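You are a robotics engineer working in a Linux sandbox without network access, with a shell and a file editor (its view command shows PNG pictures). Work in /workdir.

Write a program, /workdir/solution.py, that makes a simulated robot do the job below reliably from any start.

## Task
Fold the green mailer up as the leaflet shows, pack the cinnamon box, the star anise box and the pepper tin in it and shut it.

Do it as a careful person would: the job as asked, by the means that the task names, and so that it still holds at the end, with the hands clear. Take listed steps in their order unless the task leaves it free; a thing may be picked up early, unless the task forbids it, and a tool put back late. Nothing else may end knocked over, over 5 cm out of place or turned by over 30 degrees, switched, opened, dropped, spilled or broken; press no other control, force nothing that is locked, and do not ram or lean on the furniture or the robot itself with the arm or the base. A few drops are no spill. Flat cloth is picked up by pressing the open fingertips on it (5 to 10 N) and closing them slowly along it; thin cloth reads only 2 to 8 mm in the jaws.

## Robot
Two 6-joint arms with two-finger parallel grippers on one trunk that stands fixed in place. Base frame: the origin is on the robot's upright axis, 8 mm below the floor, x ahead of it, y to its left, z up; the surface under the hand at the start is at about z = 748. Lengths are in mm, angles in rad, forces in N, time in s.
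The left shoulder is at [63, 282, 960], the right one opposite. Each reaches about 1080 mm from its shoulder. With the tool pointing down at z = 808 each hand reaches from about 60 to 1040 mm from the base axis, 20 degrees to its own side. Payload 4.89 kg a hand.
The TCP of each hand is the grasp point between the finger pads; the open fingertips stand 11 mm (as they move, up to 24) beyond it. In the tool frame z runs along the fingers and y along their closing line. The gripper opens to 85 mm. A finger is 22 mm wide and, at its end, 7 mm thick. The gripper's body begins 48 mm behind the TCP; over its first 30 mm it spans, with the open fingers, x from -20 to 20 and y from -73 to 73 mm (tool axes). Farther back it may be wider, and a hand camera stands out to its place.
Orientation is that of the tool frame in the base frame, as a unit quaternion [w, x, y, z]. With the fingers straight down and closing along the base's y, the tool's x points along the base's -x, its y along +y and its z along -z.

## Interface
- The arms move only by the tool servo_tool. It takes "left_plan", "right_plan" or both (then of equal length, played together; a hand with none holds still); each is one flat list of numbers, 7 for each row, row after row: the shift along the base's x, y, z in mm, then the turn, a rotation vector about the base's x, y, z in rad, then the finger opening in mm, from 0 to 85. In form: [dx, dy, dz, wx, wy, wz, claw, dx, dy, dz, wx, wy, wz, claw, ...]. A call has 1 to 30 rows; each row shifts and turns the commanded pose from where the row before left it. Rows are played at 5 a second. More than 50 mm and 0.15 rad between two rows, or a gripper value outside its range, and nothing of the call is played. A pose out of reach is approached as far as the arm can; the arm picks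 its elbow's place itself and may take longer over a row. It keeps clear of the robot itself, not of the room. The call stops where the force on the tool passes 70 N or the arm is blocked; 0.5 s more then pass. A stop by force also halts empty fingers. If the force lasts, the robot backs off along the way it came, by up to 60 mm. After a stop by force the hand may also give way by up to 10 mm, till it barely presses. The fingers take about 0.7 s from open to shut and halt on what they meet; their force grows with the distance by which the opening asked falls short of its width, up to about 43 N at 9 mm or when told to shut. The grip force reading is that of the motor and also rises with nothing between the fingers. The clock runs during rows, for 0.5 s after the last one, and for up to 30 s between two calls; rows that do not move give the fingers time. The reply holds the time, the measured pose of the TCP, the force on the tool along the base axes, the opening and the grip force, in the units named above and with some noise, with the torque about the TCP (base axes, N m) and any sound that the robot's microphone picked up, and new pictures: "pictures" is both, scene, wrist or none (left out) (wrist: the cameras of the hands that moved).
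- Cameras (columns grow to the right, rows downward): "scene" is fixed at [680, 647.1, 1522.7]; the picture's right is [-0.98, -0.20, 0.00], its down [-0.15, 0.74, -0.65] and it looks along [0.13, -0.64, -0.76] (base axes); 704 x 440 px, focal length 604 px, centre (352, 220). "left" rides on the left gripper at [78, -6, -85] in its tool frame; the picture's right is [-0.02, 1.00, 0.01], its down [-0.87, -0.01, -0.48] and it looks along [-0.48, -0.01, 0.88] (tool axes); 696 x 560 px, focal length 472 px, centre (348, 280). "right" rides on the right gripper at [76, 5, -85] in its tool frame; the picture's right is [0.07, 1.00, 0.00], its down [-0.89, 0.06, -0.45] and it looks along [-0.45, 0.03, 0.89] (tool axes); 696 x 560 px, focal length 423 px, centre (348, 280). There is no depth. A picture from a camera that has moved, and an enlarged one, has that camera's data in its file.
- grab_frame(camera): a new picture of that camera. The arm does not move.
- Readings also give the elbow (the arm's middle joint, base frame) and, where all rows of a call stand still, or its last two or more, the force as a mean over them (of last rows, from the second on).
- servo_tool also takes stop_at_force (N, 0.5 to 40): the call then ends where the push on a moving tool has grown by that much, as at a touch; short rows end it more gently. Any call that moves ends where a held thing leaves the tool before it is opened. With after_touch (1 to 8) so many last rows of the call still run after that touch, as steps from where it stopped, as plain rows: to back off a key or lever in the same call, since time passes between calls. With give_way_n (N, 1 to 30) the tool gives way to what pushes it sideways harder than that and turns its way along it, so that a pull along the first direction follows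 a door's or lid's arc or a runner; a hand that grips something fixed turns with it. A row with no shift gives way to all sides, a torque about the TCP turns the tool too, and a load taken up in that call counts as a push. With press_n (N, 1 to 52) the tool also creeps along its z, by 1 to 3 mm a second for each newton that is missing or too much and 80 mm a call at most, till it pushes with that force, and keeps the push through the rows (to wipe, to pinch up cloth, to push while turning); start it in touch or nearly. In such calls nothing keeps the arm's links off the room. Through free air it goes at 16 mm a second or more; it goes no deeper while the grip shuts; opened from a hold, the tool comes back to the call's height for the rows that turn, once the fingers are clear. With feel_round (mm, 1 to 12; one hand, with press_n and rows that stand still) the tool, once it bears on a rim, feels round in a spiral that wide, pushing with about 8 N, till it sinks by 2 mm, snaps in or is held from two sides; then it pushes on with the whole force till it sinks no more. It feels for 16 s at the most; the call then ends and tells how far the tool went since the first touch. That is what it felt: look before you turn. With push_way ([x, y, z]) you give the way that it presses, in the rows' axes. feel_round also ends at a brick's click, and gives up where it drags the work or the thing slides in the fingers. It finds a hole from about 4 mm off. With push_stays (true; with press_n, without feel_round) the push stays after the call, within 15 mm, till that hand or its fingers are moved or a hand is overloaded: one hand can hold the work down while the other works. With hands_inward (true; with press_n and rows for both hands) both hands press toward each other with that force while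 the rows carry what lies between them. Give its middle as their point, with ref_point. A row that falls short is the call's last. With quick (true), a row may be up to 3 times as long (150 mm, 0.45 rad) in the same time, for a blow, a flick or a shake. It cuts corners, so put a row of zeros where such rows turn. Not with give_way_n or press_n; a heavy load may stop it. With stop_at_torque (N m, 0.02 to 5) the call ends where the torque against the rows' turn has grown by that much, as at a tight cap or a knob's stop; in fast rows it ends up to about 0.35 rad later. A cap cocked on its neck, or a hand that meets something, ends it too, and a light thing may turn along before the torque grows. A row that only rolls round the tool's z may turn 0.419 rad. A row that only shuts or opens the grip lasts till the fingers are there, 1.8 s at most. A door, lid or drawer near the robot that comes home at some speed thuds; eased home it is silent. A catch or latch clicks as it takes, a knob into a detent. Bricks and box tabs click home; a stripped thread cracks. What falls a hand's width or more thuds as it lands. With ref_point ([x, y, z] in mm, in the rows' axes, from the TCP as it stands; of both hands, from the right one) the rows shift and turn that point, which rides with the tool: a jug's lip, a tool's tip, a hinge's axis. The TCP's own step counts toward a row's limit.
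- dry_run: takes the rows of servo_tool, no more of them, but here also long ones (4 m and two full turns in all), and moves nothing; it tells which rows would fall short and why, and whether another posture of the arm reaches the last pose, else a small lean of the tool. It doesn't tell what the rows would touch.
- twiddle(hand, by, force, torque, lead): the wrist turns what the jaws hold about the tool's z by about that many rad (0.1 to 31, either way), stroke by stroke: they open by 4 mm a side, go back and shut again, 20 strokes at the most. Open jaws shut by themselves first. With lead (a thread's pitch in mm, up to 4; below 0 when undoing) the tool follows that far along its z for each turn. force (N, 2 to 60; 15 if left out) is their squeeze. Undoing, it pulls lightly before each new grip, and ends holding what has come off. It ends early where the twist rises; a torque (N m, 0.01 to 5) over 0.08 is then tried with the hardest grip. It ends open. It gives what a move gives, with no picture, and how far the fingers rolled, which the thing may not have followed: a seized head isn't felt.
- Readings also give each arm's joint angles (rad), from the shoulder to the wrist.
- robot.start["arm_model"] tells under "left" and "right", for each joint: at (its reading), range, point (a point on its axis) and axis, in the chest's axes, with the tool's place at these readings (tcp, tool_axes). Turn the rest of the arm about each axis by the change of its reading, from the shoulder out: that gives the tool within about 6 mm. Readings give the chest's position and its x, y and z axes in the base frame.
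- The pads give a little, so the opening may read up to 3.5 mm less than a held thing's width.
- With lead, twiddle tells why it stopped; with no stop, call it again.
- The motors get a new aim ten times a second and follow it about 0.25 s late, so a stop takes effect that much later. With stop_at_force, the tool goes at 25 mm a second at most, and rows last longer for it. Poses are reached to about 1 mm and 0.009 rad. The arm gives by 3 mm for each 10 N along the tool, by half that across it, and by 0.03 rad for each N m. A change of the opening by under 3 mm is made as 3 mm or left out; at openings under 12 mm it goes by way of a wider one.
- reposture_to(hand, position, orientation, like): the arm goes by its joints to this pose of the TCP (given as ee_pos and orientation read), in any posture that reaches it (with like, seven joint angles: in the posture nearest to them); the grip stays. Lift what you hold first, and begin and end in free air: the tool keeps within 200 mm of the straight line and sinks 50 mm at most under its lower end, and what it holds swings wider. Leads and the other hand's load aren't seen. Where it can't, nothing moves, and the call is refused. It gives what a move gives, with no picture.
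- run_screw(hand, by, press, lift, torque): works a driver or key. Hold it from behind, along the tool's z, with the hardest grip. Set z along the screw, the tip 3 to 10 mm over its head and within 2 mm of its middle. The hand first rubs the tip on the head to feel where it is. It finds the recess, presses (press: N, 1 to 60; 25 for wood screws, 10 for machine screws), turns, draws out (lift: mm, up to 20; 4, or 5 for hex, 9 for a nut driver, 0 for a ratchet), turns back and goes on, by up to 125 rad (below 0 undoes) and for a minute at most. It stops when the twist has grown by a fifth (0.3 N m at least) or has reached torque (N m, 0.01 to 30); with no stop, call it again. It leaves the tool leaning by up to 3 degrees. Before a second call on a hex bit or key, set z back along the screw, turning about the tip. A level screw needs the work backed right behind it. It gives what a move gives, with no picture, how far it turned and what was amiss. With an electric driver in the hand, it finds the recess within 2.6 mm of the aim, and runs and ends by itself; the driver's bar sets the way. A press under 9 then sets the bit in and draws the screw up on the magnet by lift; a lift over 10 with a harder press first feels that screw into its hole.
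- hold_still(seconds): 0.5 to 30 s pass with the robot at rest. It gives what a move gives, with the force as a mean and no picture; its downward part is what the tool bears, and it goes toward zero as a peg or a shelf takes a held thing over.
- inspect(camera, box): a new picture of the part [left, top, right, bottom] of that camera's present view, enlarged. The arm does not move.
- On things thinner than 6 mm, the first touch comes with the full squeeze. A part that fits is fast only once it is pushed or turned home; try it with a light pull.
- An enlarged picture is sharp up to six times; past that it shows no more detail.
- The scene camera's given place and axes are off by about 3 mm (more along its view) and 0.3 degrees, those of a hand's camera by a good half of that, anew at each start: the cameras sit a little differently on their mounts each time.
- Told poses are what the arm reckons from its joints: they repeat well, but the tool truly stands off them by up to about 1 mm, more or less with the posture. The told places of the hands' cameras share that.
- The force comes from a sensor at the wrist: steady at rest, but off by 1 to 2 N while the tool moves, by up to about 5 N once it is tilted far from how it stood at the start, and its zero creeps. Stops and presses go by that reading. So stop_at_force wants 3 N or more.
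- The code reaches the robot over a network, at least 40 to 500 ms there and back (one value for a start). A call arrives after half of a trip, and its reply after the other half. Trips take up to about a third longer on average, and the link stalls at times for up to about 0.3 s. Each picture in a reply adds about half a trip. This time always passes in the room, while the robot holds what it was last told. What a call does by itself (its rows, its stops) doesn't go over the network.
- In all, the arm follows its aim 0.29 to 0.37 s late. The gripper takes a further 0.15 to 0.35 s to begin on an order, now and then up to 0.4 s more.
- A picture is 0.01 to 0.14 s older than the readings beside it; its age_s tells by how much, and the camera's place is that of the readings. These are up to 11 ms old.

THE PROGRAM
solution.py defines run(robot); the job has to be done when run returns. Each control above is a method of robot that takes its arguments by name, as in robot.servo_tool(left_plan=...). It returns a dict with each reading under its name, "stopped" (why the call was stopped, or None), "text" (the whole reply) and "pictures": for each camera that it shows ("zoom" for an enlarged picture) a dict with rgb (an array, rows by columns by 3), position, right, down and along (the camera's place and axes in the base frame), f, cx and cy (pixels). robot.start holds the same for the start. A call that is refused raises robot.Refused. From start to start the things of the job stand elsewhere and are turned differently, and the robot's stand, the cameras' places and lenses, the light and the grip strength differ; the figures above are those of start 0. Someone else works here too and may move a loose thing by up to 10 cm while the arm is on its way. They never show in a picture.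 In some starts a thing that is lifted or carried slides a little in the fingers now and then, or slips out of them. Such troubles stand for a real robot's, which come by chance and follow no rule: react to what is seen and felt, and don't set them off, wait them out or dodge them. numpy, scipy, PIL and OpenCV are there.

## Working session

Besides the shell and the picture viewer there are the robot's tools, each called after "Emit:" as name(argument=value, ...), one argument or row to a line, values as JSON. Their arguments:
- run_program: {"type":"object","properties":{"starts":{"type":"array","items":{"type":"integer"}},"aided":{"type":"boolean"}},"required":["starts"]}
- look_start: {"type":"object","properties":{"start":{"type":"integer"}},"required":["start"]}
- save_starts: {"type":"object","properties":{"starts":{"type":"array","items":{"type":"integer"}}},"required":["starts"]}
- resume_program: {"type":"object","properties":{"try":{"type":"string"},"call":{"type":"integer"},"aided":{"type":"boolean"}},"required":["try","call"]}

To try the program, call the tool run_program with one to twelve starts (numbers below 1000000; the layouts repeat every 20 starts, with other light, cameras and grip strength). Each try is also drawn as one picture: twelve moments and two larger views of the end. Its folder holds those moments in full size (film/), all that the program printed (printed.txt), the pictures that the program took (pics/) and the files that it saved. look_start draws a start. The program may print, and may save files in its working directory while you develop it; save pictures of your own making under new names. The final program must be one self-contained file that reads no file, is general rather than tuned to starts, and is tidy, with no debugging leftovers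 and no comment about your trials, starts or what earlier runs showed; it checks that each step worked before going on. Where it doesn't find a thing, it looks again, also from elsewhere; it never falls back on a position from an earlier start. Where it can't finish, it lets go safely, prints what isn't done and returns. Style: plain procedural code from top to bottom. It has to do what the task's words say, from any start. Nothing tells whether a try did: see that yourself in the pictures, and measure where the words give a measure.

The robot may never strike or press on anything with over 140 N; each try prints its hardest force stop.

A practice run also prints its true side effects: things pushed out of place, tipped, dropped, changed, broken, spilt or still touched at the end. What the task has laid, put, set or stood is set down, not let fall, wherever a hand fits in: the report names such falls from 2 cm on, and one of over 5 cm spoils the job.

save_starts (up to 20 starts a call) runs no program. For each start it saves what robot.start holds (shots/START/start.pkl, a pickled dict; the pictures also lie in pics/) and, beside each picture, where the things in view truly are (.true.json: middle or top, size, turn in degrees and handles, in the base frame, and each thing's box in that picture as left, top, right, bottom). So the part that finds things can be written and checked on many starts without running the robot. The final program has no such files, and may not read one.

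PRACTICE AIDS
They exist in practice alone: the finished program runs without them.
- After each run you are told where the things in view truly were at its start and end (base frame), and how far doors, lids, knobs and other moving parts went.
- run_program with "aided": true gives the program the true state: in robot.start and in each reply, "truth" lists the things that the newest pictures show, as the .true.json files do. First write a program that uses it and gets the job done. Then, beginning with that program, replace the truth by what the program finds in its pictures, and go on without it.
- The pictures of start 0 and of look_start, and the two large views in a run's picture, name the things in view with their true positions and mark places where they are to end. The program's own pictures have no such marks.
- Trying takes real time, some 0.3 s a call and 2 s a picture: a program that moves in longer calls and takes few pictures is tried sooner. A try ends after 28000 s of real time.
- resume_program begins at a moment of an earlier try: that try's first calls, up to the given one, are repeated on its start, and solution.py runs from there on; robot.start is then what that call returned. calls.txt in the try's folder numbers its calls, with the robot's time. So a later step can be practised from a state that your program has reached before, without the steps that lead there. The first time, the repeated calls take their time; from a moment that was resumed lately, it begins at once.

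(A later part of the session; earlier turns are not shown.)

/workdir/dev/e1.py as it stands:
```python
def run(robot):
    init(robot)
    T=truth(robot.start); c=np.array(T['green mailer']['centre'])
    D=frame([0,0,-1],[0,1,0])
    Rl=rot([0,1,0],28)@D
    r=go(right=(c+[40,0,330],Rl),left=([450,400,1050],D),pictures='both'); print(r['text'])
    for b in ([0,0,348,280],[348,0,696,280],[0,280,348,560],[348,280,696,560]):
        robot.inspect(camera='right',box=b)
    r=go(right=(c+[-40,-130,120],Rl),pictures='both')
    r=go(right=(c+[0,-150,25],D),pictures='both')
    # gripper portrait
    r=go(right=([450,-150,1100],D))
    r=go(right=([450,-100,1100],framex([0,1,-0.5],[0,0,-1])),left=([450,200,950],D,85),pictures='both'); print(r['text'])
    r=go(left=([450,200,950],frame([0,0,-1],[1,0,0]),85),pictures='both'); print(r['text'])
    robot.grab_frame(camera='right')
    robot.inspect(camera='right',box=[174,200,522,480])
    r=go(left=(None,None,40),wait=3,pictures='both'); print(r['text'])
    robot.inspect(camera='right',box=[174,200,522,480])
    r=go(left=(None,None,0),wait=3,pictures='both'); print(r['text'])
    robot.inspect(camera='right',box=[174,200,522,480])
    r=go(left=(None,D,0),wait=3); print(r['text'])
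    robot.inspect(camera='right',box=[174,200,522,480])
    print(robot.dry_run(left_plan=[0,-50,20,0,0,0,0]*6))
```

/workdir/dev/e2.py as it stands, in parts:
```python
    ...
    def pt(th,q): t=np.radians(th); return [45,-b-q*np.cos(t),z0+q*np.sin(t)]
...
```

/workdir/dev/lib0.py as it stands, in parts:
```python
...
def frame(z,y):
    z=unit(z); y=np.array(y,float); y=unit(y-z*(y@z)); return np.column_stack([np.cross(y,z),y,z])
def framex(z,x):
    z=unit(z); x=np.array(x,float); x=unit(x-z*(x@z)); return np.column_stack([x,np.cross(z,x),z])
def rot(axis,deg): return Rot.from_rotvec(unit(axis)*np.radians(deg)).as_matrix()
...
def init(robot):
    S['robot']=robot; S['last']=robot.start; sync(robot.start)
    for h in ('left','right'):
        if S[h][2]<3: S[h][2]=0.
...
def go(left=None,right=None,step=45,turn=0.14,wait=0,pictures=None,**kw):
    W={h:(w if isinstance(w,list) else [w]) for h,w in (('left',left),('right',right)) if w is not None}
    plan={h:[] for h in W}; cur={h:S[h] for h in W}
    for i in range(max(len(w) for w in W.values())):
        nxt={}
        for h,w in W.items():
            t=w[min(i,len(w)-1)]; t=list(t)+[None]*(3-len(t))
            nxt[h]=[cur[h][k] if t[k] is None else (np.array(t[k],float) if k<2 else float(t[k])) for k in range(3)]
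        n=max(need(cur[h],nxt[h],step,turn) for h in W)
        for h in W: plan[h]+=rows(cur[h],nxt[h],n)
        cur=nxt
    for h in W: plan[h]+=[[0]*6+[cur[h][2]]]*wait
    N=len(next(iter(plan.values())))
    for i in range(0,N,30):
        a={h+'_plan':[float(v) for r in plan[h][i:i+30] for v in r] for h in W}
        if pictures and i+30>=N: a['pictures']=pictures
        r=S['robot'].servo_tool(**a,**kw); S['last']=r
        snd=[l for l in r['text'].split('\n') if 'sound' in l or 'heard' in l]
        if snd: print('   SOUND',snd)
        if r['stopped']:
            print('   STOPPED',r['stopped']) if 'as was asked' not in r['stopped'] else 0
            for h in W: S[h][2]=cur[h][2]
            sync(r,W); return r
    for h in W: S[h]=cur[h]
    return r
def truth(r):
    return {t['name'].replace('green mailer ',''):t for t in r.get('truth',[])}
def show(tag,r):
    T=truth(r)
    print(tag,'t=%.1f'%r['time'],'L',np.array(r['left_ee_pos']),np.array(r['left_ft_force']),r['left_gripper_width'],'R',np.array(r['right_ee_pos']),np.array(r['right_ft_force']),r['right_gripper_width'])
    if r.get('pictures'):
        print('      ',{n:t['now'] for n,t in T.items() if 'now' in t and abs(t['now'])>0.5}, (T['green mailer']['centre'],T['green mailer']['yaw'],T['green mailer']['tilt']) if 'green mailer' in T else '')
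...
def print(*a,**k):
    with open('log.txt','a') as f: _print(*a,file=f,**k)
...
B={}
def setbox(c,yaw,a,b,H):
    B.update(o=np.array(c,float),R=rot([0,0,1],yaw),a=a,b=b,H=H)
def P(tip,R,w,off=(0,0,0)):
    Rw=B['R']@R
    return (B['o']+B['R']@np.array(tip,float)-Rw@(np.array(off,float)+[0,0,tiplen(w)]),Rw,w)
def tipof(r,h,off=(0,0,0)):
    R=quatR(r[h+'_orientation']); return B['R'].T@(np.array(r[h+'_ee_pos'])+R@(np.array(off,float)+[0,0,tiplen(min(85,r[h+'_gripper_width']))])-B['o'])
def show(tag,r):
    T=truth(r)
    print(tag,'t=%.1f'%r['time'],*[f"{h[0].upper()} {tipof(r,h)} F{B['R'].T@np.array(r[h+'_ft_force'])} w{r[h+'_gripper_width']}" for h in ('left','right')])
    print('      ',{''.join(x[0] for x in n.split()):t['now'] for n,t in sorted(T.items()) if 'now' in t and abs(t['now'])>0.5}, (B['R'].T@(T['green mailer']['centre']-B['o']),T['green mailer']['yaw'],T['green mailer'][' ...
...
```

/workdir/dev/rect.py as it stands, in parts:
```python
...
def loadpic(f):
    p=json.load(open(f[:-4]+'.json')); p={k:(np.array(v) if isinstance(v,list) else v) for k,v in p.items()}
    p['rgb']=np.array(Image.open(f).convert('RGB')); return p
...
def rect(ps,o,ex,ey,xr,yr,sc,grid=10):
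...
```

```bash
cd /workdir && sed -i "s/sync(r,W); return r/sync(r); return r/" dev/lib0.py && python3 - <<'E'
s=open('/workdir/dev/e2.py').read()
s=s.replace("    def pt(","    r=go(left=P([-60,20,-3],RL,0,[11,0,0]),step=3,wait=2); show('hold',r)\n    def pt(")
open('/workdir/dev/e2.py','w').write(s)
E
cat dev/lib0.py dev/e2.py > solution.py
```

```text
(no output)
```

Emit:
run_program(
  starts=[4],
  aided=true,
)

```text
start 4: the program ran to its end; ended at 105 s after 32 calls; force stops 0; side effects: spice mailer is still touched; picture: runs/006_start4/film.png
truly, at the start (base frame, mm): green mailer middle [421.0, 63.0, 735.0], turned -81.0 degrees; cinnamon box middle [483.0, 298.0, 743.0], turned 33.0 degrees; green mailer inside top [425.0, 64.0, 737.0], turned -81.0 degrees; star anise box middle [474.0, -241.0, 742.0], turned -34.0 degrees; pepper tin middle [335.0, 376.0, 743.0], turned 0.0 degrees; green mailer right back ear middle [514.0, -31.0, 735.0], turned to 0.0 degrees (shut 90.0, open 0.0); green mailer right lid wing middle [590.0, -9.0, 735.0], turned to 0.0 degrees (shut 90.0, open 0.0); green mailer right wall top middle [444.0, -82.0, 735.0], turned to -0.0 degrees (shut 90.0, open 0.0); green mailer right inner wall middle [449.0, -111.0, 735.0], turned to -0.0 degrees (shut 90.0, open 0.0); green mailer right outer wall middle [439.0, -52.0, 735.0], turned to -0.0 degrees (shut 90.0, open 0.0); green mailer back wall middle [499.0, 75.0, 735.0], turned to -0.0 degrees (shut 90.0, open 0.0); green mailer lid middle [574.0, 87.0, 735.0], turned to -0.0 degrees (shut 90.0, open 0.0); green mailer right front ear middle [362.0, -56.0, 735.0], turned to -0.0 degrees (shut 90.0, open 0.0); green mailer tuck flap middle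 [647.0, 99.0, 735.0], turned to -0.0 degrees (shut 90.0, open 0.0); mailer leaflet middle [809.0, 82.0, 866.0], turned -84.0 degrees; green mailer front wall middle [344.0, 51.0, 735.0], turned to 0.0 degrees (shut 90.0, open 0.0)
truly, at the end (base frame, mm): green mailer middle [423.0, 63.0, 735.0], turned -80.0 degrees; cinnamon box middle [483.0, 298.0, 743.0], turned 33.0 degrees; green mailer inside top [427.0, 64.0, 737.0], turned -80.0 degrees; star anise box middle [474.0, -241.0, 742.0], turned -34.0 degrees; green mailer front wall middle [346.0, 50.0, 735.0], turned to 0.0 degrees (shut 90.0, open 0.0); green mailer left outer wall middle [404.0, 178.0, 735.0], turned to 0.0 degrees (shut 90.0, open 0.0); green mailer right front ear middle [366.0, -56.0, 735.0], turned to 0.0 degrees (shut 90.0, open 0.0); green mailer left back ear middle [481.0, 182.0, 735.0], turned to 0.0 degrees (shut 90.0, open 0.0); green mailer back wall middle [501.0, 76.0, 735.0], turned to 0.0 degrees (shut 90.0, open 0.0); green mailer left wall top middle [398.0, 208.0, 735.0], turned to -0.0 degrees (shut 90.0, open 0.0); green mailer left front ear middle [329.0, 156.0, 735.0], turned to 0.0 degrees (shut 90.0, open 0.0); green mailer left inner wall middle [393.0, 237.0, 735.0], turned to -0.0 degrees (shut 90.0, open 0.0); green mailer right outer wall middle [443.0, -51.0, 735.0], turned to -0.0 degrees (shut 90.0, open 0.0); green mailer left lid wing middle [560.0, 185.0, 735.0], turned to 0.0 degrees (shut 90.0, open 0.0); green mailer right wall top middle [448.0, -81.0, 735.0], turned to -0.0 degrees (shut 90.0, open 0.0); green mailer lid middle [576.0, 89.0, 735.0], turned to -0.0 degrees (shut 90.0, open 0.0)
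truly, parts that move: green mailer right back ear turns from 90 (shut) to 0 (open) degrees: 0 at the start, 0 to 0 on the way, 0 at the end; green mailer right lid wing turns from 90 (shut) to 0 (open) degrees: 0 at the start, 0 to 0 on the way, 0 at the end; green mailer right wall top turns from 90 (shut) to 0 (open) degrees: -0 at the start, -0 to -0 on the way, -0 at the end; green mailer right inner wall turns from 90 (shut) to 0 (open) degrees: -0 at the start, -0 to -0 on the way, -0 at the end; green mailer right outer wall turns from 90 (shut) to 0 (open) degrees: -0 at the start, -0 to -0 on the way, -0 at the end; green mailer back wall turns from 90 (shut) to 0 (open) degrees: -0 at the start, -0 to -0 on the way, 0 at the end; green mailer lid turns from 90 (shut) to 0 (open) degrees: -0 at the start, -0 to -0 on the way, -0 at the end; green mailer right front ear turns from 90 (shut) to 0 (open) degrees: -0 at the start, -0 to -0 on the way, 0 at the end
```

```bash
cd /workdir && d=$(ls -d runs/* | tail -1); cat $d/log.txt
```

```text
above t=4 L[-49.8 18.9 13.6] F[0.2 0.2 -0.1] R[44.9 -121.8 10.6] F[0.3 -0.2 -0.5]  box -0.0 -0.2 1.2 -81 0
hold t=7 L[-49.6 19.7 6.8] F[-0.7 -1.3 10.7] R[45.0 -122.1 10.7] F[0.1 -0.2 -0.5]  box -0.0 -0.2 1.2 -81 0
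pre t=9 L[-49.6 19.7 6.8] F[-0.5 -1.3 11.2] R[44.8 -122.6 1.1] F[0.0 0.0 -0.4]  box -0.0 -0.2 1.2 -81 0
edge t=12 L[-49.9 20.2 7.2] F[-0.3 0.7 1.7] R[44.4 -115.0 1.2] F[0.3 -0.7 -0.7]  box 0.3 1.8 1.2 -80 0
rad 52.725526128415325
hold t=13 L[-50.0 20.2 6.8] F[-0.4 -3.0 17.4] R[44.5 -115.3 1.2] F[-0.1 -0.5 -0.4]  box 0.3 1.8 1.2 -80 0
arc0 t=15 L[-50.0 20.2 6.8] F[-0.6 -2.6 17.7] R[45.1 -114.3 0.4] F[0.0 -0.4 -0.6]  box 0.3 1.8 1.2 -80 0
arc5 t=16 L[-50.0 20.2 6.8] F[-0.3 -2.8 17.4] R[44.8 -113.8 4.9] F[0.4 -0.3 -0.6]  box 0.3 1.8 1.2 -80 0
arc10 t=18 L[-50.0 20.2 6.8] F[-0.4 -2.5 17.6] R[45.2 -112.9 9.2] F[0.4 0.1 -0.9]  box 0.3 1.8 1.2 -80 0
arc15 t=20 L[-50.0 20.2 6.8] F[-0.4 -2.7 17.6] R[44.9 -112.2 13.7] F[0.2 -0.3 -1.3]  box 0.3 1.8 1.2 -80 0
arc20 t=21 L[-50.0 20.2 6.8] F[-0.4 -2.3 17.6] R[44.9 -110.4 17.9] F[-0.1 0.0 -0.4]  box 0.3 1.8 1.2 -80 0
arc30 t=23 L[-49.9 20.3 6.8] F[-0.4 -2.5 17.8] R[45.2 -106.7 24.8] F[0.2 -0.0 -0.6]  box 0.3 1.8 1.2 -80 0
arc40 t=25 L[-49.9 20.3 6.8] F[-0.4 -2.5 17.7] R[45.1 -101.4 32.9] F[-0.3 -0.2 -0.8]  box 0.3 1.8 1.2 -80 0
arc50 t=27 L[-49.9 20.3 6.8] F[-0.4 -2.4 17.7] R[44.7 -95.0 38.3] F[0.6 -0.3 -0.8]  box 0.3 1.8 1.2 -80 0
rel t=28 L[-49.9 20.3 6.8] F[-0.1 -2.6 17.8] R[45.2 -126.4 29.9] F[0.4 0.3 -0.1]  box 0.3 1.8 1.2 -80 0
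still t=34 L[-49.9 20.4 6.8] F[0.1 -2.2 17.6] R[45.2 -126.3 29.8] F[0.4 0.0 0.0]  box 0.3 1.8 1.2 -80 0
still t=40 L[-50.2 20.2 7.0] F[-0.1 -2.0 17.6] R[45.2 -126.3 29.8] F[0.2 0.2 0.1]  box 0.3 1.8 1.2 -80 0
push60 t=43 L[-50.1 20.2 7.0] F[-0.7 -2.2 17.4] R[45.1 -79.5 30.6] F[0.5 -0.9 -0.7]  box 0.3 1.8 1.2 -80 0
  rel t=46 L[-50.1 20.4 7.0] F[-0.7 -2.2 17.4] R[45.2 -97.3 3.4] F[0.6 0.0 -0.5]  box 0.3 1.8 1.2 -80 0
push75 t=48 L[-50.1 20.4 7.0] F[-0.3 -1.8 17.5] R[45.0 -71.3 33.9] F[0.6 -0.1 -0.3]  box 0.3 1.8 1.2 -80 0
  rel t=50 L[-50.1 20.4 7.0] F[-0.5 -2.0 17.5] R[44.8 -97.0 3.9] F[0.3 -0.2 -0.4]  box 0.3 1.8 1.2 -80 0
push90 t=53 L[-50.1 20.4 7.0] F[-0.0 -1.9 17.3] R[45.2 -62.1 34.5] F[0.0 -0.5 -0.4]  box 0.3 1.8 1.2 -80 0
  rel t=56 L[-50.1 20.4 7.0] F[-0.3 -2.1 17.2] R[44.9 -96.9 3.3] F[-0.1 -0.2 -0.5]  box 0.3 1.8 1.2 -80 0
push105 t=58 L[-50.1 20.4 7.0] F[-0.1 -1.9 17.3] R[44.8 -53.2 34.2] F[0.2 -0.7 -0.9]  box 0.3 1.8 1.2 -80 0
  rel t=61 L[-50.1 20.5 7.0] F[-0.4 -1.7 17.5] R[44.6 -97.3 3.0] F[0.3 -0.1 0.4]  box 0.3 1.8 1.2 -80 0
push120 t=64 L[-50.1 20.5 7.0] F[-0.4 -1.7 17.1] R[44.6 -44.6 29.8] F[0.1 -0.1 -0.6]  box 0.3 1.8 1.2 -80 0
  rel t=67 L[-50.1 20.4 7.0] F[-0.3 -1.8 17.0] R[44.3 -97.1 3.4] F[0.0 0.1 0.1]  box 0.3 1.8 1.2 -80 0
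push135 t=71 L[-50.1 20.4 7.0] F[-0.2 -1.6 17.4] R[44.9 -37.5 24.5] F[0.5 -0.6 -0.2]  box 0.3 1.8 1.2 -80 0
  rel t=74 L[-50.1 20.4 7.0] F[-0.4 -1.7 17.4] R[44.5 -97.2 2.7] F[-0.1 0.2 -0.2]  box 0.3 1.8 1.2 -80 0
still t=90 L[-50.1 20.5 7.0] F[-0.4 -1.2 17.3] R[44.5 -97.1 2.8] F[-0.2 -0.1 -0.3]  box 0.3 1.8 1.2 -80 0
still t=105 L[-50.1 20.6 7.0] F[-0.0 -1.4 17.3] R[44.5 -97.1 2.8] F[-0.2 0.2 -0.1]  box 0.3 1.8 1.2 -80 0
```

```bash
cd /workdir && cat >> dev/lib0.py <<'E'
def show(tag,r,hands=('left','right')):
    T=truth(r); f=lambda v:' '.join('%.1f'%x for x in v)
    print(tag,'t=%.0f'%r['time'],*[f"{h[0].upper()}[{f(tipof(r,h))}] F[{f(B['R'].T@np.array(r[h+'_ft_force']))}]" for h in hands],
     ' '.join('%s=%.0f'%(''.join(x[0] for x in n.split()),t['now']) for n,t in sorted(T.items()) if 'now' in t and abs(t['now'])>0.5), 'box %s %d'%(f((B['R'].T@(T['green mailer']['centre']-B['o']))[:2]),T['green mailer']['yaw']) if 'green mailer' in T else '')
E
cat > dev/e2.py <<'E'
def run(robot):
    init(robot); h=['right']
    setbox([421.2,63,733.8],-81,89,51.3,53.6); a,b,H=89,51.3,53.6
    RL=rot(Y,-25)@framex(-Z,-X)
    RR=framex(-Z,-Y); o=[-11,0,0]
    r=go(left=P([-50,0,100],RL,60),right=P([45,-b-H-20,100],RR,0))
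    r=go(left=P([-60,0,10],RL,60,[11,0,0]),right=P([45,-b-H-6,10],RR,0,o),pictures='both'); show('above',r)
    r=go(left=P([-60,0,-4],RL,60,[11,0,0]),step=3,wait=2); show('hold',r)
    z0=.5
    r=go(right=P([45,-b-H-6,z0],RR,0,o),step=3,wait=2); show('pre',r,h)
    for rad in np.arange(H+2,H-6,-1):
        r=go(right=P([45,-b-rad,z0],RR,0,o),step=3,wait=2); show('edge %.1f'%rad,r,h)
        if (B['R'].T@r['right_ft_force'])[1]<-3: break
    def pt(th,q): t=np.radians(th); return [45,-b-q*np.cos(t),z0+q*np.sin(t)]
    for th in (5,10,20,30,40,50):
        r=go(right=P(pt(th,rad-th*0.03),RR,0,o),step=3,wait=2); show('arc%d'%th,r,h)
    r=go(right=P([45,-b-H-10,30],RR,0,o),pictures='both'); show('rel',r,h)
    r=robot.hold_still(seconds=10); show('still',r,h)
    if truth(r)['front wall']['now']<5: return
    r=go(right=P([45,-b-H-10,3],RR,0,o))
    for th in (60,75,90,105,120,135):
        r=go(right=[P(pt(t,35),RR,0,o) for t in list(range(5,th,15))+[th]],step=10,wait=2); show('push%d'%th,r,h)
        r=go(right=[P(pt(t,35),RR,0,o) for t in list(range(th,10,-15))]+[P([45,-b-H-10,3],RR,0,o)],step=10,wait=2); show('  rel',r,[])
    r=robot.hold_still(seconds=30); show('still',r)
E
cat dev/lib0.py dev/e2.py > solution.py
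```

```text
(no output)
```

Emit:
run_program(
  starts=[4],
  aided=true,
)

```text
start 4: the program ran to its end; ended at 39 s after 16 calls; force stops 0; side effects: spice mailer is still touched; picture: runs/007_start4/film.png
truly, at the start (base frame, mm): green mailer middle [421.0, 63.0, 735.0], turned -81.0 degrees; cinnamon box middle [483.0, 298.0, 743.0], turned 33.0 degrees; green mailer inside top [425.0, 64.0, 737.0], turned -81.0 degrees; star anise box middle [474.0, -241.0, 742.0], turned -34.0 degrees; pepper tin middle [335.0, 376.0, 743.0], turned 0.0 degrees; green mailer right back ear middle [514.0, -31.0, 735.0], turned to 0.0 degrees (shut 90.0, open 0.0); green mailer right lid wing middle [590.0, -9.0, 735.0], turned to 0.0 degrees (shut 90.0, open 0.0); green mailer right wall top middle [444.0, -82.0, 735.0], turned to -0.0 degrees (shut 90.0, open 0.0); green mailer right inner wall middle [449.0, -111.0, 735.0], turned to -0.0 degrees (shut 90.0, open 0.0); green mailer right outer wall middle [439.0, -52.0, 735.0], turned to -0.0 degrees (shut 90.0, open 0.0); green mailer back wall middle [499.0, 75.0, 735.0], turned to -0.0 degrees (shut 90.0, open 0.0); green mailer lid middle [574.0, 87.0, 735.0], turned to -0.0 degrees (shut 90.0, open 0.0); green mailer right front ear middle [362.0, -56.0, 735.0], turned to -0.0 degrees (shut 90.0, open 0.0); green mailer tuck flap middle [647.0, 99.0, 735.0], turned to -0.0 degrees (shut 90.0, open 0.0); mailer leaflet middle [809.0, 82.0, 866.0], turned -84.0 degrees; green mailer front wall middle [344.0, 51.0, 735.0], turned to 0.0 degrees (shut 90.0, open 0.0)
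truly, at the end (base frame, mm): green mailer middle [421.0, 63.0, 735.0], turned -81.0 degrees; cinnamon box middle [483.0, 298.0, 743.0], turned 33.0 degrees; green mailer inside top [425.0, 64.0, 737.0], turned -81.0 degrees; star anise box middle [474.0, -241.0, 742.0], turned -34.0 degrees; green mailer left outer wall middle [403.0, 178.0, 735.0], turned to 0.0 degrees (shut 90.0, open 0.0); green mailer front wall middle [344.0, 51.0, 735.0], turned to 0.0 degrees (shut 90.0, open 0.0); green mailer left wall top middle [398.0, 208.0, 735.0], turned to -0.0 degrees (shut 90.0, open 0.0); green mailer left front ear middle [328.0, 157.0, 735.0], turned to 0.0 degrees (shut 90.0, open 0.0); green mailer left back ear middle [481.0, 181.0, 735.0], turned to 0.0 degrees (shut 90.0, open 0.0); green mailer right front ear middle [362.0, -56.0, 735.0], turned to 0.0 degrees (shut 90.0, open 0.0); green mailer back wall middle [499.0, 75.0, 735.0], turned to 0.0 degrees (shut 90.0, open 0.0); green mailer left inner wall middle [394.0, 237.0, 735.0], turned to -0.0 degrees (shut 90.0, open 0.0); green mailer right outer wall middle [440.0, -52.0, 735.0], turned to -0.0 degrees (shut 90.0, open 0.0); green mailer left lid wing middle [560.0, 183.0, 735.0], turned to 0.0 degrees (shut 90.0, open 0.0); green mailer lid middle [575.0, 87.0, 735.0], turned to -0.0 degrees (shut 90.0, open 0.0); green mailer right wall top middle [445.0, -82.0, 735.0], turned to -0.0 degrees (shut 90.0, open 0.0)
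truly, parts that move: green mailer right back ear turns from 90 (shut) to 0 (open) degrees: 0 at the start, 0 to 0 on the way, 0 at the end; green mailer right lid wing turns from 90 (shut) to 0 (open) degrees: 0 at the start, 0 to 0 on the way, 0 at the end; green mailer right wall top turns from 90 (shut) to 0 (open) degrees: -0 at the start, -0 to -0 on the way, -0 at the end; green mailer right inner wall turns from 90 (shut) to 0 (open) degrees: -0 at the start, -0 to -0 on the way, -0 at the end; green mailer right outer wall turns from 90 (shut) to 0 (open) degrees: -0 at the start, -0 to -0 on the way, -0 at the end; green mailer back wall turns from 90 (shut) to 0 (open) degrees: -0 at the start, -0 to -0 on the way, 0 at the end; green mailer lid turns from 90 (shut) to 0 (open) degrees: -0 at the start, -0 to -0 on the way, -0 at the end; green mailer right front ear turns from 90 (shut) to 0 (open) degrees: -0 at the start, -0 to -0 on the way, 0 at the end
```

```bash
cd /workdir && d=$(ls -d runs/* | tail -1); cat $d/log.txt
```

```text
above t=4 L[-49.6 -0.8 14.7] F[0.3 0.6 0.2] R[44.6 -122.2 10.3] F[0.1 -0.2 -0.1]  box -0.0 -0.2 -81
hold t=8 L[-49.6 0.3 6.9] F[0.3 -1.3 16.3] R[44.6 -122.5 10.6] F[0.4 -0.2 -0.2]  box -0.0 -0.2 -81
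pre t=10 R[44.3 -123.4 1.4] F[0.2 -0.8 -0.1]  box -0.0 -0.2 -81
edge 55.6 t=11 R[45.0 -118.7 0.9] F[0.1 -0.7 -1.2]  box -0.0 -0.2 -81
edge 54.6 t=13 R[44.3 -117.8 0.8] F[0.5 -0.7 -0.8]  box -0.0 -0.2 -81
edge 53.6 t=14 R[44.6 -116.7 1.0] F[0.1 -0.2 -0.3]  box -0.0 -0.2 -81
edge 52.6 t=16 R[44.8 -116.2 1.0] F[-0.2 -3.0 -0.7]  box -0.0 -0.2 -81
arc5 t=17 R[44.5 -115.3 5.6] F[0.0 -0.4 -1.0]  box -0.0 -0.2 -81
arc10 t=19 R[44.7 -114.1 10.0] F[0.5 0.0 -0.6]  box -0.0 -0.2 -81
arc20 t=21 R[44.2 -111.8 18.7] F[0.3 -0.5 -0.8]  box -0.0 -0.2 -81
arc30 t=23 R[44.2 -107.5 27.1] F[0.2 -0.3 -0.9]  box -0.0 -0.2 -81
arc40 t=25 R[44.3 -102.3 34.4] F[-0.2 -0.4 -0.9]  box -0.0 -0.2 -81
arc50 t=27 R[44.5 -95.6 40.1] F[0.4 -0.5 -1.1]  box -0.0 -0.2 -81
rel t=28 R[44.3 -126.2 30.3] F[0.1 -0.0 -0.6]  box -0.0 -0.2 -81
still t=39 R[44.3 -126.2 30.2] F[0.3 0.1 -0.4]  box -0.0 -0.2 -81
```

```bash
cd /workdir && cat > dev/e2.py <<'E'
def run(robot):
    init(robot); h=['right']
    setbox([421.2,63,733.8],-81,89,51.3,53.6); a,b,H=89,51.3,53.6
    RL=rot(Y,-25)@framex(-Z,-X)
    RR=framex(-Z,-Y); o=[-11,0,0]
    r=go(left=P([-50,0,100],RL,60),right=P([45,-b-H-20,100],RR,0))
    r=go(left=P([-60,0,10],RL,60,[11,0,0]),right=P([45,-b-H-6,10],RR,0,o),pictures='both')
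    r=go(left=P([-60,0,-7],RL,60,[11,0,0]),step=3,wait=2); show('hold',r)
    def pt(th,q): t=np.radians(th); return [45,-b-q*np.cos(t),z0+q*np.sin(t)]
    for RR,o,z0,rad in ((framex(-Z,-Y),[-11,0,0],-1,51),(framex(-Z,X),[0,-7,0],-1,51)):
        r=go(right=P([45,-b-H-6,20],RR,0,o))
        r=go(right=P([45,-b-H-6,z0],RR,0,o),step=5,wait=2); show('pre',r,h)
        r=go(right=P([45,-b-rad,z0],RR,0,o),step=3,wait=2); show('edge %.1f'%rad,r,h)
        for th in (1,2,3,5,10,20,35,50):
            r=go(right=P(pt(th,rad-th*0.03),RR,0,o),step=3,wait=2); show('arc%d'%th,r,h)
            if th>=5 and truth(r)['front wall']['now']<1: break
        r=go(right=P([45,-b-H-10,30],RR,0,o),pictures='both'); show('rel',r,h)
        if truth(r)['front wall']['now']>5: break
    else: return
    r=robot.hold_still(seconds=10); show('still',r,[])
    r=go(right=P([45,-b-H-10,3],RR,0,o))
    for th in (60,75,90,105,120,135):
        r=go(right=[P(pt(t,35),RR,0,o) for t in list(range(5,th,15))+[th]],step=10,wait=2); show('push%d'%th,r,h)
        r=go(right=[P(pt(t,35),RR,0,o) for t in list(range(th,10,-15))]+[P([45,-b-H-10,3],RR,0,o)],step=10,wait=2); show('  rel',r,[])
    r=robot.hold_still(seconds=30); show('still',r,[])
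E
cat dev/lib0.py dev/e2.py > solution.py
```

```text
(no output)
```

Emit:
run_program(
  starts=[4],
  aided=true,
)

```text
start 4: the program ran to its end; ended at 36 s after 20 calls; force stops 0; side effects: spice mailer is still touched; picture: runs/008_start4/film.png
truly, at the start (base frame, mm): green mailer middle [421.0, 63.0, 735.0], turned -81.0 degrees; cinnamon box middle [483.0, 298.0, 743.0], turned 33.0 degrees; green mailer inside top [425.0, 64.0, 737.0], turned -81.0 degrees; star anise box middle [474.0, -241.0, 742.0], turned -34.0 degrees; pepper tin middle [335.0, 376.0, 743.0], turned 0.0 degrees; green mailer right back ear middle [514.0, -31.0, 735.0], turned to 0.0 degrees (shut 90.0, open 0.0); green mailer right lid wing middle [590.0, -9.0, 735.0], turned to 0.0 degrees (shut 90.0, open 0.0); green mailer right wall top middle [444.0, -82.0, 735.0], turned to -0.0 degrees (shut 90.0, open 0.0); green mailer right inner wall middle [449.0, -111.0, 735.0], turned to -0.0 degrees (shut 90.0, open 0.0); green mailer right outer wall middle [439.0, -52.0, 735.0], turned to -0.0 degrees (shut 90.0, open 0.0); green mailer back wall middle [499.0, 75.0, 735.0], turned to -0.0 degrees (shut 90.0, open 0.0); green mailer lid middle [574.0, 87.0, 735.0], turned to -0.0 degrees (shut 90.0, open 0.0); green mailer right front ear middle [362.0, -56.0, 735.0], turned to -0.0 degrees (shut 90.0, open 0.0); green mailer tuck flap middle [647.0, 99.0, 735.0], turned to -0.0 degrees (shut 90.0, open 0.0); mailer leaflet middle [809.0, 82.0, 866.0], turned -84.0 degrees; green mailer front wall middle [344.0, 51.0, 735.0], turned to 0.0 degrees (shut 90.0, open 0.0)
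truly, at the end (base frame, mm): green mailer middle [422.0, 63.0, 735.0], turned -81.0 degrees; cinnamon box middle [483.0, 298.0, 743.0], turned 33.0 degrees; green mailer inside top [426.0, 64.0, 737.0], turned -81.0 degrees; star anise box middle [474.0, -241.0, 742.0], turned -34.0 degrees; green mailer left outer wall middle [403.0, 178.0, 735.0], turned to 0.0 degrees (shut 90.0, open 0.0); green mailer front wall middle [345.0, 51.0, 735.0], turned to 0.0 degrees (shut 90.0, open 0.0); green mailer left wall top middle [398.0, 208.0, 735.0], turned to -0.0 degrees (shut 90.0, open 0.0); green mailer left front ear middle [328.0, 157.0, 735.0], turned to 0.0 degrees (shut 90.0, open 0.0); green mailer left back ear middle [481.0, 182.0, 735.0], turned to 0.0 degrees (shut 90.0, open 0.0); green mailer right front ear middle [363.0, -56.0, 735.0], turned to 0.0 degrees (shut 90.0, open 0.0); green mailer back wall middle [499.0, 76.0, 735.0], turned to 0.0 degrees (shut 90.0, open 0.0); green mailer left inner wall middle [393.0, 237.0, 735.0], turned to -0.0 degrees (shut 90.0, open 0.0); green mailer right outer wall middle [441.0, -51.0, 735.0], turned to 0.0 degrees (shut 90.0, open 0.0); green mailer left lid wing middle [560.0, 184.0, 735.0], turned to 0.0 degrees (shut 90.0, open 0.0); green mailer lid middle [575.0, 88.0, 735.0], turned to -0.0 degrees (shut 90.0, open 0.0); green mailer right wall top middle [446.0, -81.0, 735.0], turned to -0.0 degrees (shut 90.0, open 0.0)
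truly, parts that move: green mailer right back ear turns from 90 (shut) to 0 (open) degrees: 0 at the start, 0 to 0 on the way, 0 at the end; green mailer right lid wing turns from 90 (shut) to 0 (open) degrees: 0 at the start, 0 to 0 on the way, 0 at the end; green mailer right wall top turns from 90 (shut) to 0 (open) degrees: -0 at the start, -0 to -0 on the way, -0 at the end; green mailer right inner wall turns from 90 (shut) to 0 (open) degrees: -0 at the start, -0 to -0 on the way, -0 at the end; green mailer right outer wall turns from 90 (shut) to 0 (open) degrees: -0 at the start, -0 to -0 on the way, 0 at the end; green mailer back wall turns from 90 (shut) to 0 (open) degrees: -0 at the start, -0 to -0 on the way, 0 at the end; green mailer lid turns from 90 (shut) to 0 (open) degrees: -0 at the start, -0 to -0 on the way, -0 at the end; green mailer right front ear turns from 90 (shut) to 0 (open) degrees: -0 at the start, -0 to -0 on the way, 0 at the end
```

```bash
cd /workdir && d=$(ls -d runs/* | tail -1); cat $d/log.txt
```

```text
hold t=8 L[-49.6 0.1 6.8] F[0.6 0.7 24.2] R[44.6 -122.6 10.6] F[0.5 -0.3 -0.1]  box -0.0 -0.2 -81
pre t=11 R[44.4 -122.8 -0.4] F[0.2 -0.5 -0.5]  box -0.0 -0.2 -81
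edge 51.0 t=13 R[45.2 -116.5 -0.3] F[-0.2 -5.2 0.1]  box -0.0 -0.2 -81
arc1 t=14 R[45.5 -116.1 0.1] F[-0.1 -5.0 -0.8]  box -0.0 -0.2 -81
arc2 t=16 R[45.5 -115.9 0.6] F[-0.7 -5.3 -1.0] fw=1 box 0.1 0.8 -81
arc3 t=17 R[45.6 -115.5 1.8] F[1.7 -4.3 -1.3] fw=2 box 0.1 0.8 -81
arc5 t=19 R[45.7 -115.6 2.8] F[-0.3 -4.9 -2.0] fw=3 box 0.1 0.8 -81
arc10 t=20 R[44.9 -113.2 7.9] F[-0.1 -0.4 -0.7] fw=1 box 0.1 0.8 -81
rel t=21 R[45.1 -126.8 30.9] F[0.3 -0.1 -1.0] fw=1 box 0.1 0.8 -81
pre t=27 R[45.0 -118.5 0.2] F[0.2 -0.2 0.2] fw=1 box 0.1 0.8 -81
edge 51.0 t=29 R[45.0 -110.3 1.0] F[0.0 -0.6 1.2]  box 0.1 0.8 -81
arc1 t=30 R[45.0 -110.3 1.0] F[-0.2 -0.6 1.3]  box 0.1 0.8 -81
arc2 t=32 R[45.4 -109.2 2.0] F[-0.4 -1.2 -0.1]  box 0.1 0.8 -81
arc3 t=33 R[45.4 -109.4 2.1] F[-0.4 -0.7 -0.6]  box 0.1 0.8 -81
arc5 t=35 R[45.5 -109.6 4.5] F[0.2 -0.3 -1.0]  box 0.1 0.8 -81
rel t=36 R[45.2 -122.5 31.4] F[0.0 0.3 -0.7]  box 0.1 0.8 -81
```

```bash
cd /workdir && python3 - <<'E'
s=open('/workdir/dev/e2.py').read()
s=s.replace("[-60,0,-7]","[-60,0,-10]").replace("-1,51),(","-1,48),(").replace("-1,51))","-1,46))").replace("(1,2,3,5,10,20,35,50)","(3,6,10,15,20,35,50)")
s=s.replace("    r=go(left=P([-50,0,100]","""    D=frame([0,0,-1],[0,1,0])
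    r=go(right=([450,-50,1000],framex([0,1,-0.5],[0,0,-1])),left=([450,200,980],frame([0,0,-1],[1,0,0]),85),wait=2); 
    for w,R in ((85,None),(20,None),(0,None),(0,D)):
        r=go(left=(None,R,w),wait=3); print(r['left_ee_pos'],r['left_gripper_width'])
        robot.inspect(camera='right',box=[200,180,500,420])
    r=go(right=([450,-150,1000],D))
    r=go(left=P([-50,0,100]""")
open('/workdir/dev/e2.py','w').write(s)
E
cat dev/lib0.py dev/e2.py > solution.py
```

```text
(no output)
```

Emit:
run_program(
  starts=[4],
  aided=true,
)

```text
start 4: the program ran to its end; ended at 52 s after 27 calls; force stops 0; side effects: spice mailer is still touched; picture: runs/009_start4/film.png
truly, at the start (base frame, mm): green mailer middle [421.0, 63.0, 735.0], turned -81.0 degrees; cinnamon box middle [483.0, 298.0, 743.0], turned 33.0 degrees; green mailer inside top [425.0, 64.0, 737.0], turned -81.0 degrees; star anise box middle [474.0, -241.0, 742.0], turned -34.0 degrees; pepper tin middle [335.0, 376.0, 743.0], turned 0.0 degrees; green mailer right back ear middle [514.0, -31.0, 735.0], turned to 0.0 degrees (shut 90.0, open 0.0); green mailer right lid wing middle [590.0, -9.0, 735.0], turned to 0.0 degrees (shut 90.0, open 0.0); green mailer right wall top middle [444.0, -82.0, 735.0], turned to -0.0 degrees (shut 90.0, open 0.0); green mailer right inner wall middle [449.0, -111.0, 735.0], turned to -0.0 degrees (shut 90.0, open 0.0); green mailer right outer wall middle [439.0, -52.0, 735.0], turned to -0.0 degrees (shut 90.0, open 0.0); green mailer back wall middle [499.0, 75.0, 735.0], turned to -0.0 degrees (shut 90.0, open 0.0); green mailer lid middle [574.0, 87.0, 735.0], turned to -0.0 degrees (shut 90.0, open 0.0); green mailer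 right front ear middle [362.0, -56.0, 735.0], turned to -0.0 degrees (shut 90.0, open 0.0); green mailer tuck flap middle [647.0, 99.0, 735.0], turned to -0.0 degrees (shut 90.0, open 0.0); mailer leaflet middle [809.0, 82.0, 866.0], turned -84.0 degrees; green mailer front wall middle [344.0, 51.0, 735.0], turned to 0.0 degrees (shut 90.0, open 0.0)
truly, at the end (base frame, mm): green mailer middle [424.0, 64.0, 735.0], turned -80.0 degrees; cinnamon box middle [483.0, 298.0, 743.0], turned 33.0 degrees; green mailer inside top [428.0, 65.0, 737.0], turned -80.0 degrees; star anise box middle [474.0, -241.0, 742.0], turned -34.0 degrees; green mailer left outer wall middle [403.0, 179.0, 735.0], turned to 0.0 degrees (shut 90.0, open 0.0); green mailer front wall middle [347.0, 50.0, 735.0], turned to 0.0 degrees (shut 90.0, open 0.0); green mailer left wall top middle [398.0, 209.0, 735.0], turned to -0.0 degrees (shut 90.0, open 0.0); green mailer left front ear middle [329.0, 156.0, 735.0], turned to 0.0 degrees (shut 90.0, open 0.0); green mailer left back ear middle [481.0, 184.0, 735.0], turned to 0.0 degrees (shut 90.0, open 0.0); green mailer right front ear middle [368.0, -55.0, 735.0], turned to 0.0 degrees (shut 90.0, open 0.0); green mailer back wall middle [501.0, 79.0, 735.0], turned to 0.0 degrees (shut 90.0, open 0.0); green mailer left inner wall middle [393.0, 238.0, 735.0], turned to -0.0 degrees (shut 90.0, open 0.0); green mailer right outer wall middle [445.0, -50.0, 735.0], turned to 0.0 degrees (shut 90.0, open 0.0); green mailer left lid wing middle [560.0, 188.0, 735.0], turned to 0.0 degrees (shut 90.0, open 0.0); green mailer lid middle [577.0, 92.0, 735.0], turned to -0.0 degrees (shut 90.0, open 0.0); green mailer right wall top middle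 [451.0, -80.0, 735.0], turned to -0.0 degrees (shut 90.0, open 0.0)
truly, parts that move: green mailer right back ear turns from 90 (shut) to 0 (open) degrees: 0 at the start, 0 to 0 on the way, 0 at the end; green mailer right lid wing turns from 90 (shut) to 0 (open) degrees: 0 at the start, 0 to 0 on the way, 0 at the end; green mailer right wall top turns from 90 (shut) to 0 (open) degrees: -0 at the start, -0 to -0 on the way, -0 at the end; green mailer right inner wall turns from 90 (shut) to 0 (open) degrees: -0 at the start, -0 to -0 on the way, -0 at the end; green mailer right outer wall turns from 90 (shut) to 0 (open) degrees: -0 at the start, -0 to -0 on the way, 0 at the end; green mailer back wall turns from 90 (shut) to 0 (open) degrees: -0 at the start, -0 to -0 on the way, 0 at the end; green mailer lid turns from 90 (shut) to 0 (open) degrees: -0 at the start, -0 to -0 on the way, -0 at the end; green mailer right front ear turns from 90 (shut) to 0 (open) degrees: -0 at the start, -0 to -0 on the way, 0 at the end
```

```bash
cd /workdir && d=$(ls -d runs/* | tail -1); cat $d/log.txt; cd dev; python3 - <<E
from rect import *
import glob
o=[]
for f in sorted(glob.glob('/workdir/$d/pics/*zoom.png')):
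    o.append(rect([loadpic(f)],[450,189,980],[1,0,0],[0,0,1],(-105,80) if len(o)==3 else (-80,20),(-35,125),3.5))
Image.fromarray(np.hstack(o)).save('v.png')
E
```

```text
[449.1, 200.3, 980.4] 85.3
[449.1, 200.3, 980.4] 19.7
[449.1, 200.3, 980.4] 0.0
[449.3, 199.7, 980.5] 0.0
hold t=27 L[-50.4 0.8 6.8] F[2.9 -2.8 32.8] R[44.8 -122.5 11.0] F[-0.1 -0.4 -0.6]  box -0.0 -0.2 -81
pre t=31 R[44.8 -122.3 0.2] F[0.2 -0.3 -0.1]  box -0.0 -0.2 -81
edge 48.0 t=33 R[45.3 -113.6 -0.2] F[1.3 -8.5 0.9]  box -0.7 1.9 -80
arc3 t=34 R[45.5 -113.5 1.0] F[1.4 -8.4 -1.6] fw=1 box -0.7 1.9 -80
arc6 t=36 R[45.3 -113.0 3.7] F[0.6 -7.8 -2.3] fw=4 box -0.7 1.9 -80
arc10 t=37 R[45.5 -112.4 6.1] F[2.5 -9.0 -2.3] fw=7 box -0.5 2.9 -80
arc15 t=39 R[44.9 -108.1 12.3] F[0.3 -0.2 -0.6]  box -0.5 2.9 -80
rel t=40 R[44.6 -126.3 30.6] F[0.3 -0.2 -0.9]  box -0.5 2.9 -80
pre t=46 R[45.2 -118.0 0.3] F[0.3 -0.2 -0.4]  box -0.5 2.9 -80
edge 46.0 t=48 R[45.0 -104.0 1.9] F[0.3 -2.7 3.3]  box -0.5 2.9 -80
arc3 t=49 R[45.3 -103.5 2.7] F[-0.2 -0.6 -1.2]  box -0.5 2.9 -80
arc6 t=51 R[45.5 -103.9 5.1] F[-0.3 -0.5 -0.9]  box -0.5 2.9 -80
rel t=52 R[45.2 -121.4 31.0] F[0.2 0.4 -1.2]  box -0.5 2.9 -80
```

View /workdir/dev/v.png

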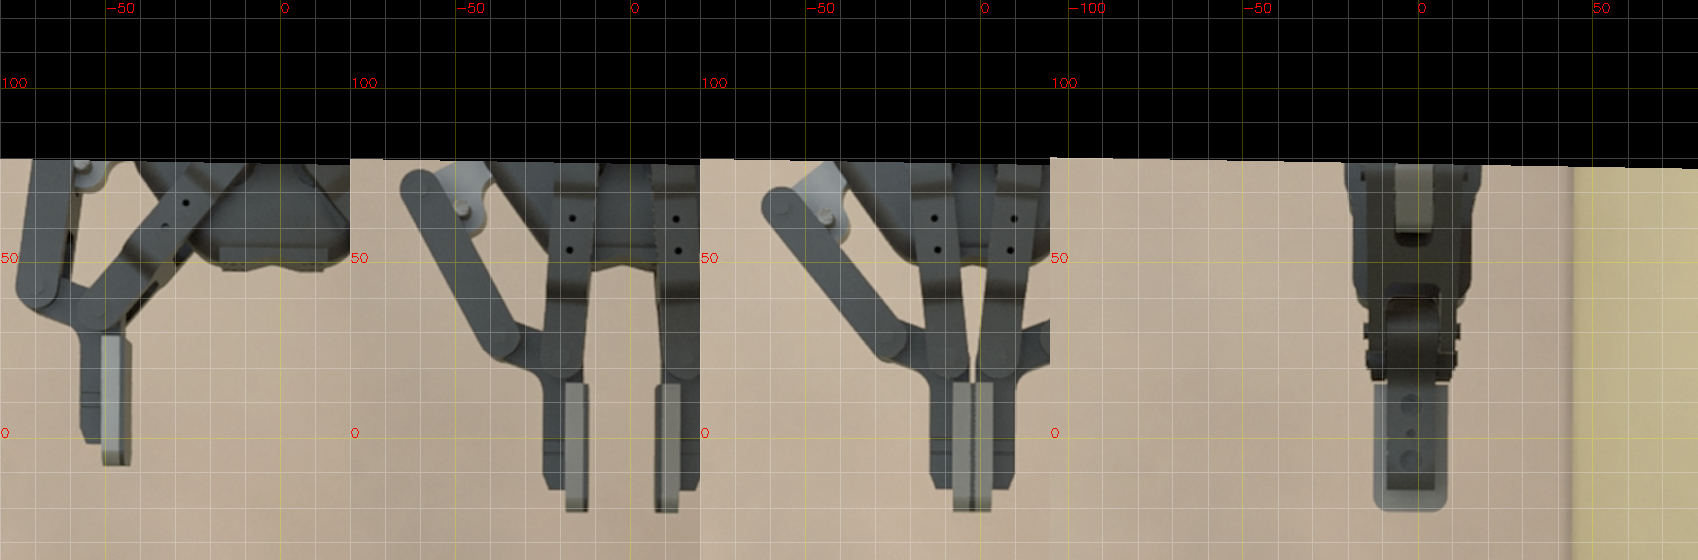

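```bash
cd /workdir && cat > dev/e2.py <<'E'
def run(robot):
    init(robot); h=['right']
    setbox([421.2,63,733.8],-81,89,51.3,53.6); a,b,H=89,51.3,53.6
    RL=rot(Y,-35)@framex(-Z,X); oL=[-11,0,0]
    RL=rot(Y,-30)@framex(-Z,-X); oL=[11,0,0]
    RR=framex(-Z,-Y); o=[-11,0,0]; x0=28
    r=go(left=P([0,15,100],RL,50),right=P([x0,-b-H-20,100],RR,0))
    r=go(left=P([0,15,10],RL,50,oL),right=P([x0,-b-H-6,10],RR,0,o),pictures='both')
    r=go(left=P([0,15,-11],RL,50,oL),step=3,wait=2); show('hold',r)
    def pt(th,q): t=np.radians(th); return [x0,-b-q*np.cos(t),z0+q*np.sin(t)]
    for RR,o,z0,rad in ((framex(-Z,-Y),[-11,0,0],-2,45),):
        r=go(right=P([x0,-b-H-6,z0],RR,0,o),step=5,wait=2); show('pre',r,h)
        r=go(right=P([x0,-b-rad,z0],RR,0,o),step=3,wait=2); show('edge %.1f'%rad,r,h)
        for th in (4,8,12,16,20,25,30,40,50):
            r=go(right=P(pt(th,rad+th*0.06),RR,0,o),step=3,wait=2); show('arc%d'%th,r,h)
            if th>=10 and truth(r)['front wall']['now']<1: break
        r=go(right=P([x0,-b-H-10,30],RR,0,o),pictures='both'); show('rel',r,h)
        if truth(r)['front wall']['now']>5: break
    else: return
    r=robot.hold_still(seconds=10); show('still',r,[])
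    r=go(right=P([x0,-b-H-10,3],RR,0,o)); z0=1.5
    for th in (60,75,90,105,120):
        r=go(right=[P(pt(t,35),RR,0,o) for t in list(range(5,th,15))+[th]],step=10,wait=2); show('push%d'%th,r,h)
        r=go(right=[P(pt(t,35),RR,0,o) for t in list(range(th,10,-15))]+[P([x0,-b-H-10,3],RR,0,o)],step=10,wait=2); show('  rel',r,[])
    r=robot.hold_still(seconds=30); show('still',r,[])
E
cat dev/lib0.py dev/e2.py > solution.py
```

```text
(no output)
```

Emit:
run_program(
  starts=[4],
  aided=true,
)

```text
start 4: the program ran to its end; ended at 24 s after 12 calls; force stops 0; side effects: spice mailer is still touched; picture: runs/010_start4/film.png
truly, at the start (base frame, mm): green mailer middle [421.0, 63.0, 735.0], turned -81.0 degrees; cinnamon box middle [483.0, 298.0, 743.0], turned 33.0 degrees; green mailer inside top [425.0, 64.0, 737.0], turned -81.0 degrees; star anise box middle [474.0, -241.0, 742.0], turned -34.0 degrees; pepper tin middle [335.0, 376.0, 743.0], turned 0.0 degrees; green mailer right back ear middle [514.0, -31.0, 735.0], turned to 0.0 degrees (shut 90.0, open 0.0); green mailer right lid wing middle [590.0, -9.0, 735.0], turned to 0.0 degrees (shut 90.0, open 0.0); green mailer right wall top middle [444.0, -82.0, 735.0], turned to -0.0 degrees (shut 90.0, open 0.0); green mailer right inner wall middle [449.0, -111.0, 735.0], turned to -0.0 degrees (shut 90.0, open 0.0); green mailer right outer wall middle [439.0, -52.0, 735.0], turned to -0.0 degrees (shut 90.0, open 0.0); green mailer back wall middle [499.0, 75.0, 735.0], turned to -0.0 degrees (shut 90.0, open 0.0); green mailer lid middle [574.0, 87.0, 735.0], turned to -0.0 degrees (shut 90.0, open 0.0); green mailer right front ear middle [362.0, -56.0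, 735.0], turned to -0.0 degrees (shut 90.0, open 0.0); green mailer tuck flap middle [647.0, 99.0, 735.0], turned to -0.0 degrees (shut 90.0, open 0.0); mailer leaflet middle [809.0, 82.0, 866.0], turned -84.0 degrees; green mailer front wall middle [344.0, 51.0, 735.0], turned to 0.0 degrees (shut 90.0, open 0.0)
truly, at the end (base frame, mm): green mailer middle [426.0, 64.0, 735.0], turned -81.0 degrees; cinnamon box middle [483.0, 298.0, 743.0], turned 33.0 degrees; green mailer inside top [430.0, 65.0, 737.0], turned -81.0 degrees; star anise box middle [474.0, -241.0, 742.0], turned -34.0 degrees; green mailer back wall middle [503.0, 77.0, 735.0], turned to 0.0 degrees (shut 90.0, open 0.0); green mailer front wall middle [349.0, 51.0, 736.0], turned to 0.7 degrees (shut 90.0, open 0.0); green mailer right front ear middle [368.0, -55.0, 736.0], turned to 0.0 degrees (shut 90.0, open 0.0); green mailer left outer wall middle [407.0, 179.0, 735.0], turned to 0.1 degrees (shut 90.0, open 0.0); green mailer right outer wall middle [445.0, -50.0, 735.0], turned to 0.1 degrees (shut 90.0, open 0.0); green mailer left back ear middle [484.0, 183.0, 735.0], turned to 0.1 degrees (shut 90.0, open 0.0); green mailer right back ear middle [520.0, -29.0, 735.0], turned to 0.1 degrees (shut 90.0, open 0.0); green mailer left front ear middle [332.0, 158.0, 736.0], turned to 0.0 degrees (shut 90.0, open 0.0); green mailer lid middle [579.0, 90.0, 735.0], turned to -0.0 degrees (shut 90.0, open 0.0); green mailer left wall top middle [402.0, 209.0, 735.0], turned to 0.0 degrees (shut 90.0, open 0.0); green mailer right wall top middle [450.0, -80.0, 735.0], turned to -0.0 degrees (shut 90.0, open 0.0); green mailer left lid wing middle [563.0, 185.0, 735.0], turned to -0.0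 degrees (shut 90.0, open 0.0)
truly, parts that move: green mailer right back ear turns from 90 (shut) to 0 (open) degrees: 0 at the start, 0 to 0.1 on the way, 0.1 at the end; green mailer right lid wing turns from 90 (shut) to 0 (open) degrees: 0 at the start, 0 to 0 on the way, 0 at the end; green mailer right wall top turns from 90 (shut) to 0 (open) degrees: -0 at the start, -0 to -0 on the way, -0 at the end; green mailer right inner wall turns from 90 (shut) to 0 (open) degrees: -0 at the start, -0 to -0 on the way, -0 at the end; green mailer right outer wall turns from 90 (shut) to 0 (open) degrees: -0 at the start, -0 to 0.1 on the way, 0.1 at the end; green mailer back wall turns from 90 (shut) to 0 (open) degrees: -0 at the start, -0 to -0 on the way, 0 at the end; green mailer lid turns from 90 (shut) to 0 (open) degrees: -0 at the start, -0 to -0 on the way, -0 at the end; green mailer right front ear turns from 90 (shut) to 0 (open) degrees: -0 at the start, -0 to -0 on the way, 0 at the end
```

```bash
cd /workdir && d=$(ls -d runs/* | tail -1); cat $d/log.txt
```

```text
hold t=8 L[9.3 16.3 7.6] F[-0.2 -1.1 34.2] R[28.1 -123.1 10.7] F[0.2 -0.3 -0.5]  box -0.0 -0.2 -81
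pre t=9 R[28.8 -122.4 -0.5] F[0.2 -0.6 2.6]  box -0.0 -0.2 -81
edge 45.0 t=12 R[28.6 -112.9 -0.3] F[1.8 -15.5 6.0]  box -0.5 2.9 -81
arc4 t=14 R[28.3 -111.8 -0.1] F[1.2 -11.3 -0.7] fw=1 box -0.2 4.9 -81
arc8 t=15 R[28.2 -111.4 3.2] F[0.4 -11.3 -1.7] fw=4 box -0.2 4.9 -81
arc12 t=17 R[28.5 -110.7 6.8] F[-1.4 -9.7 -2.8] fw=8 box -0.2 4.9 -81
arc16 t=19 R[28.5 -110.5 9.1] F[-0.5 -10.0 -2.7] fw=10 box -0.2 4.9 -81
arc20 t=20 R[28.4 -109.8 12.5] F[-0.1 -10.0 -2.8] fw=14 box -0.2 4.9 -81
arc25 t=22 R[28.1 -104.9 18.6] F[0.2 -0.3 -1.0] fw=1 box -0.2 4.9 -81
rel t=24 R[28.0 -126.3 30.5] F[0.4 0.3 -0.6] fw=1 box -0.2 4.9 -81
```

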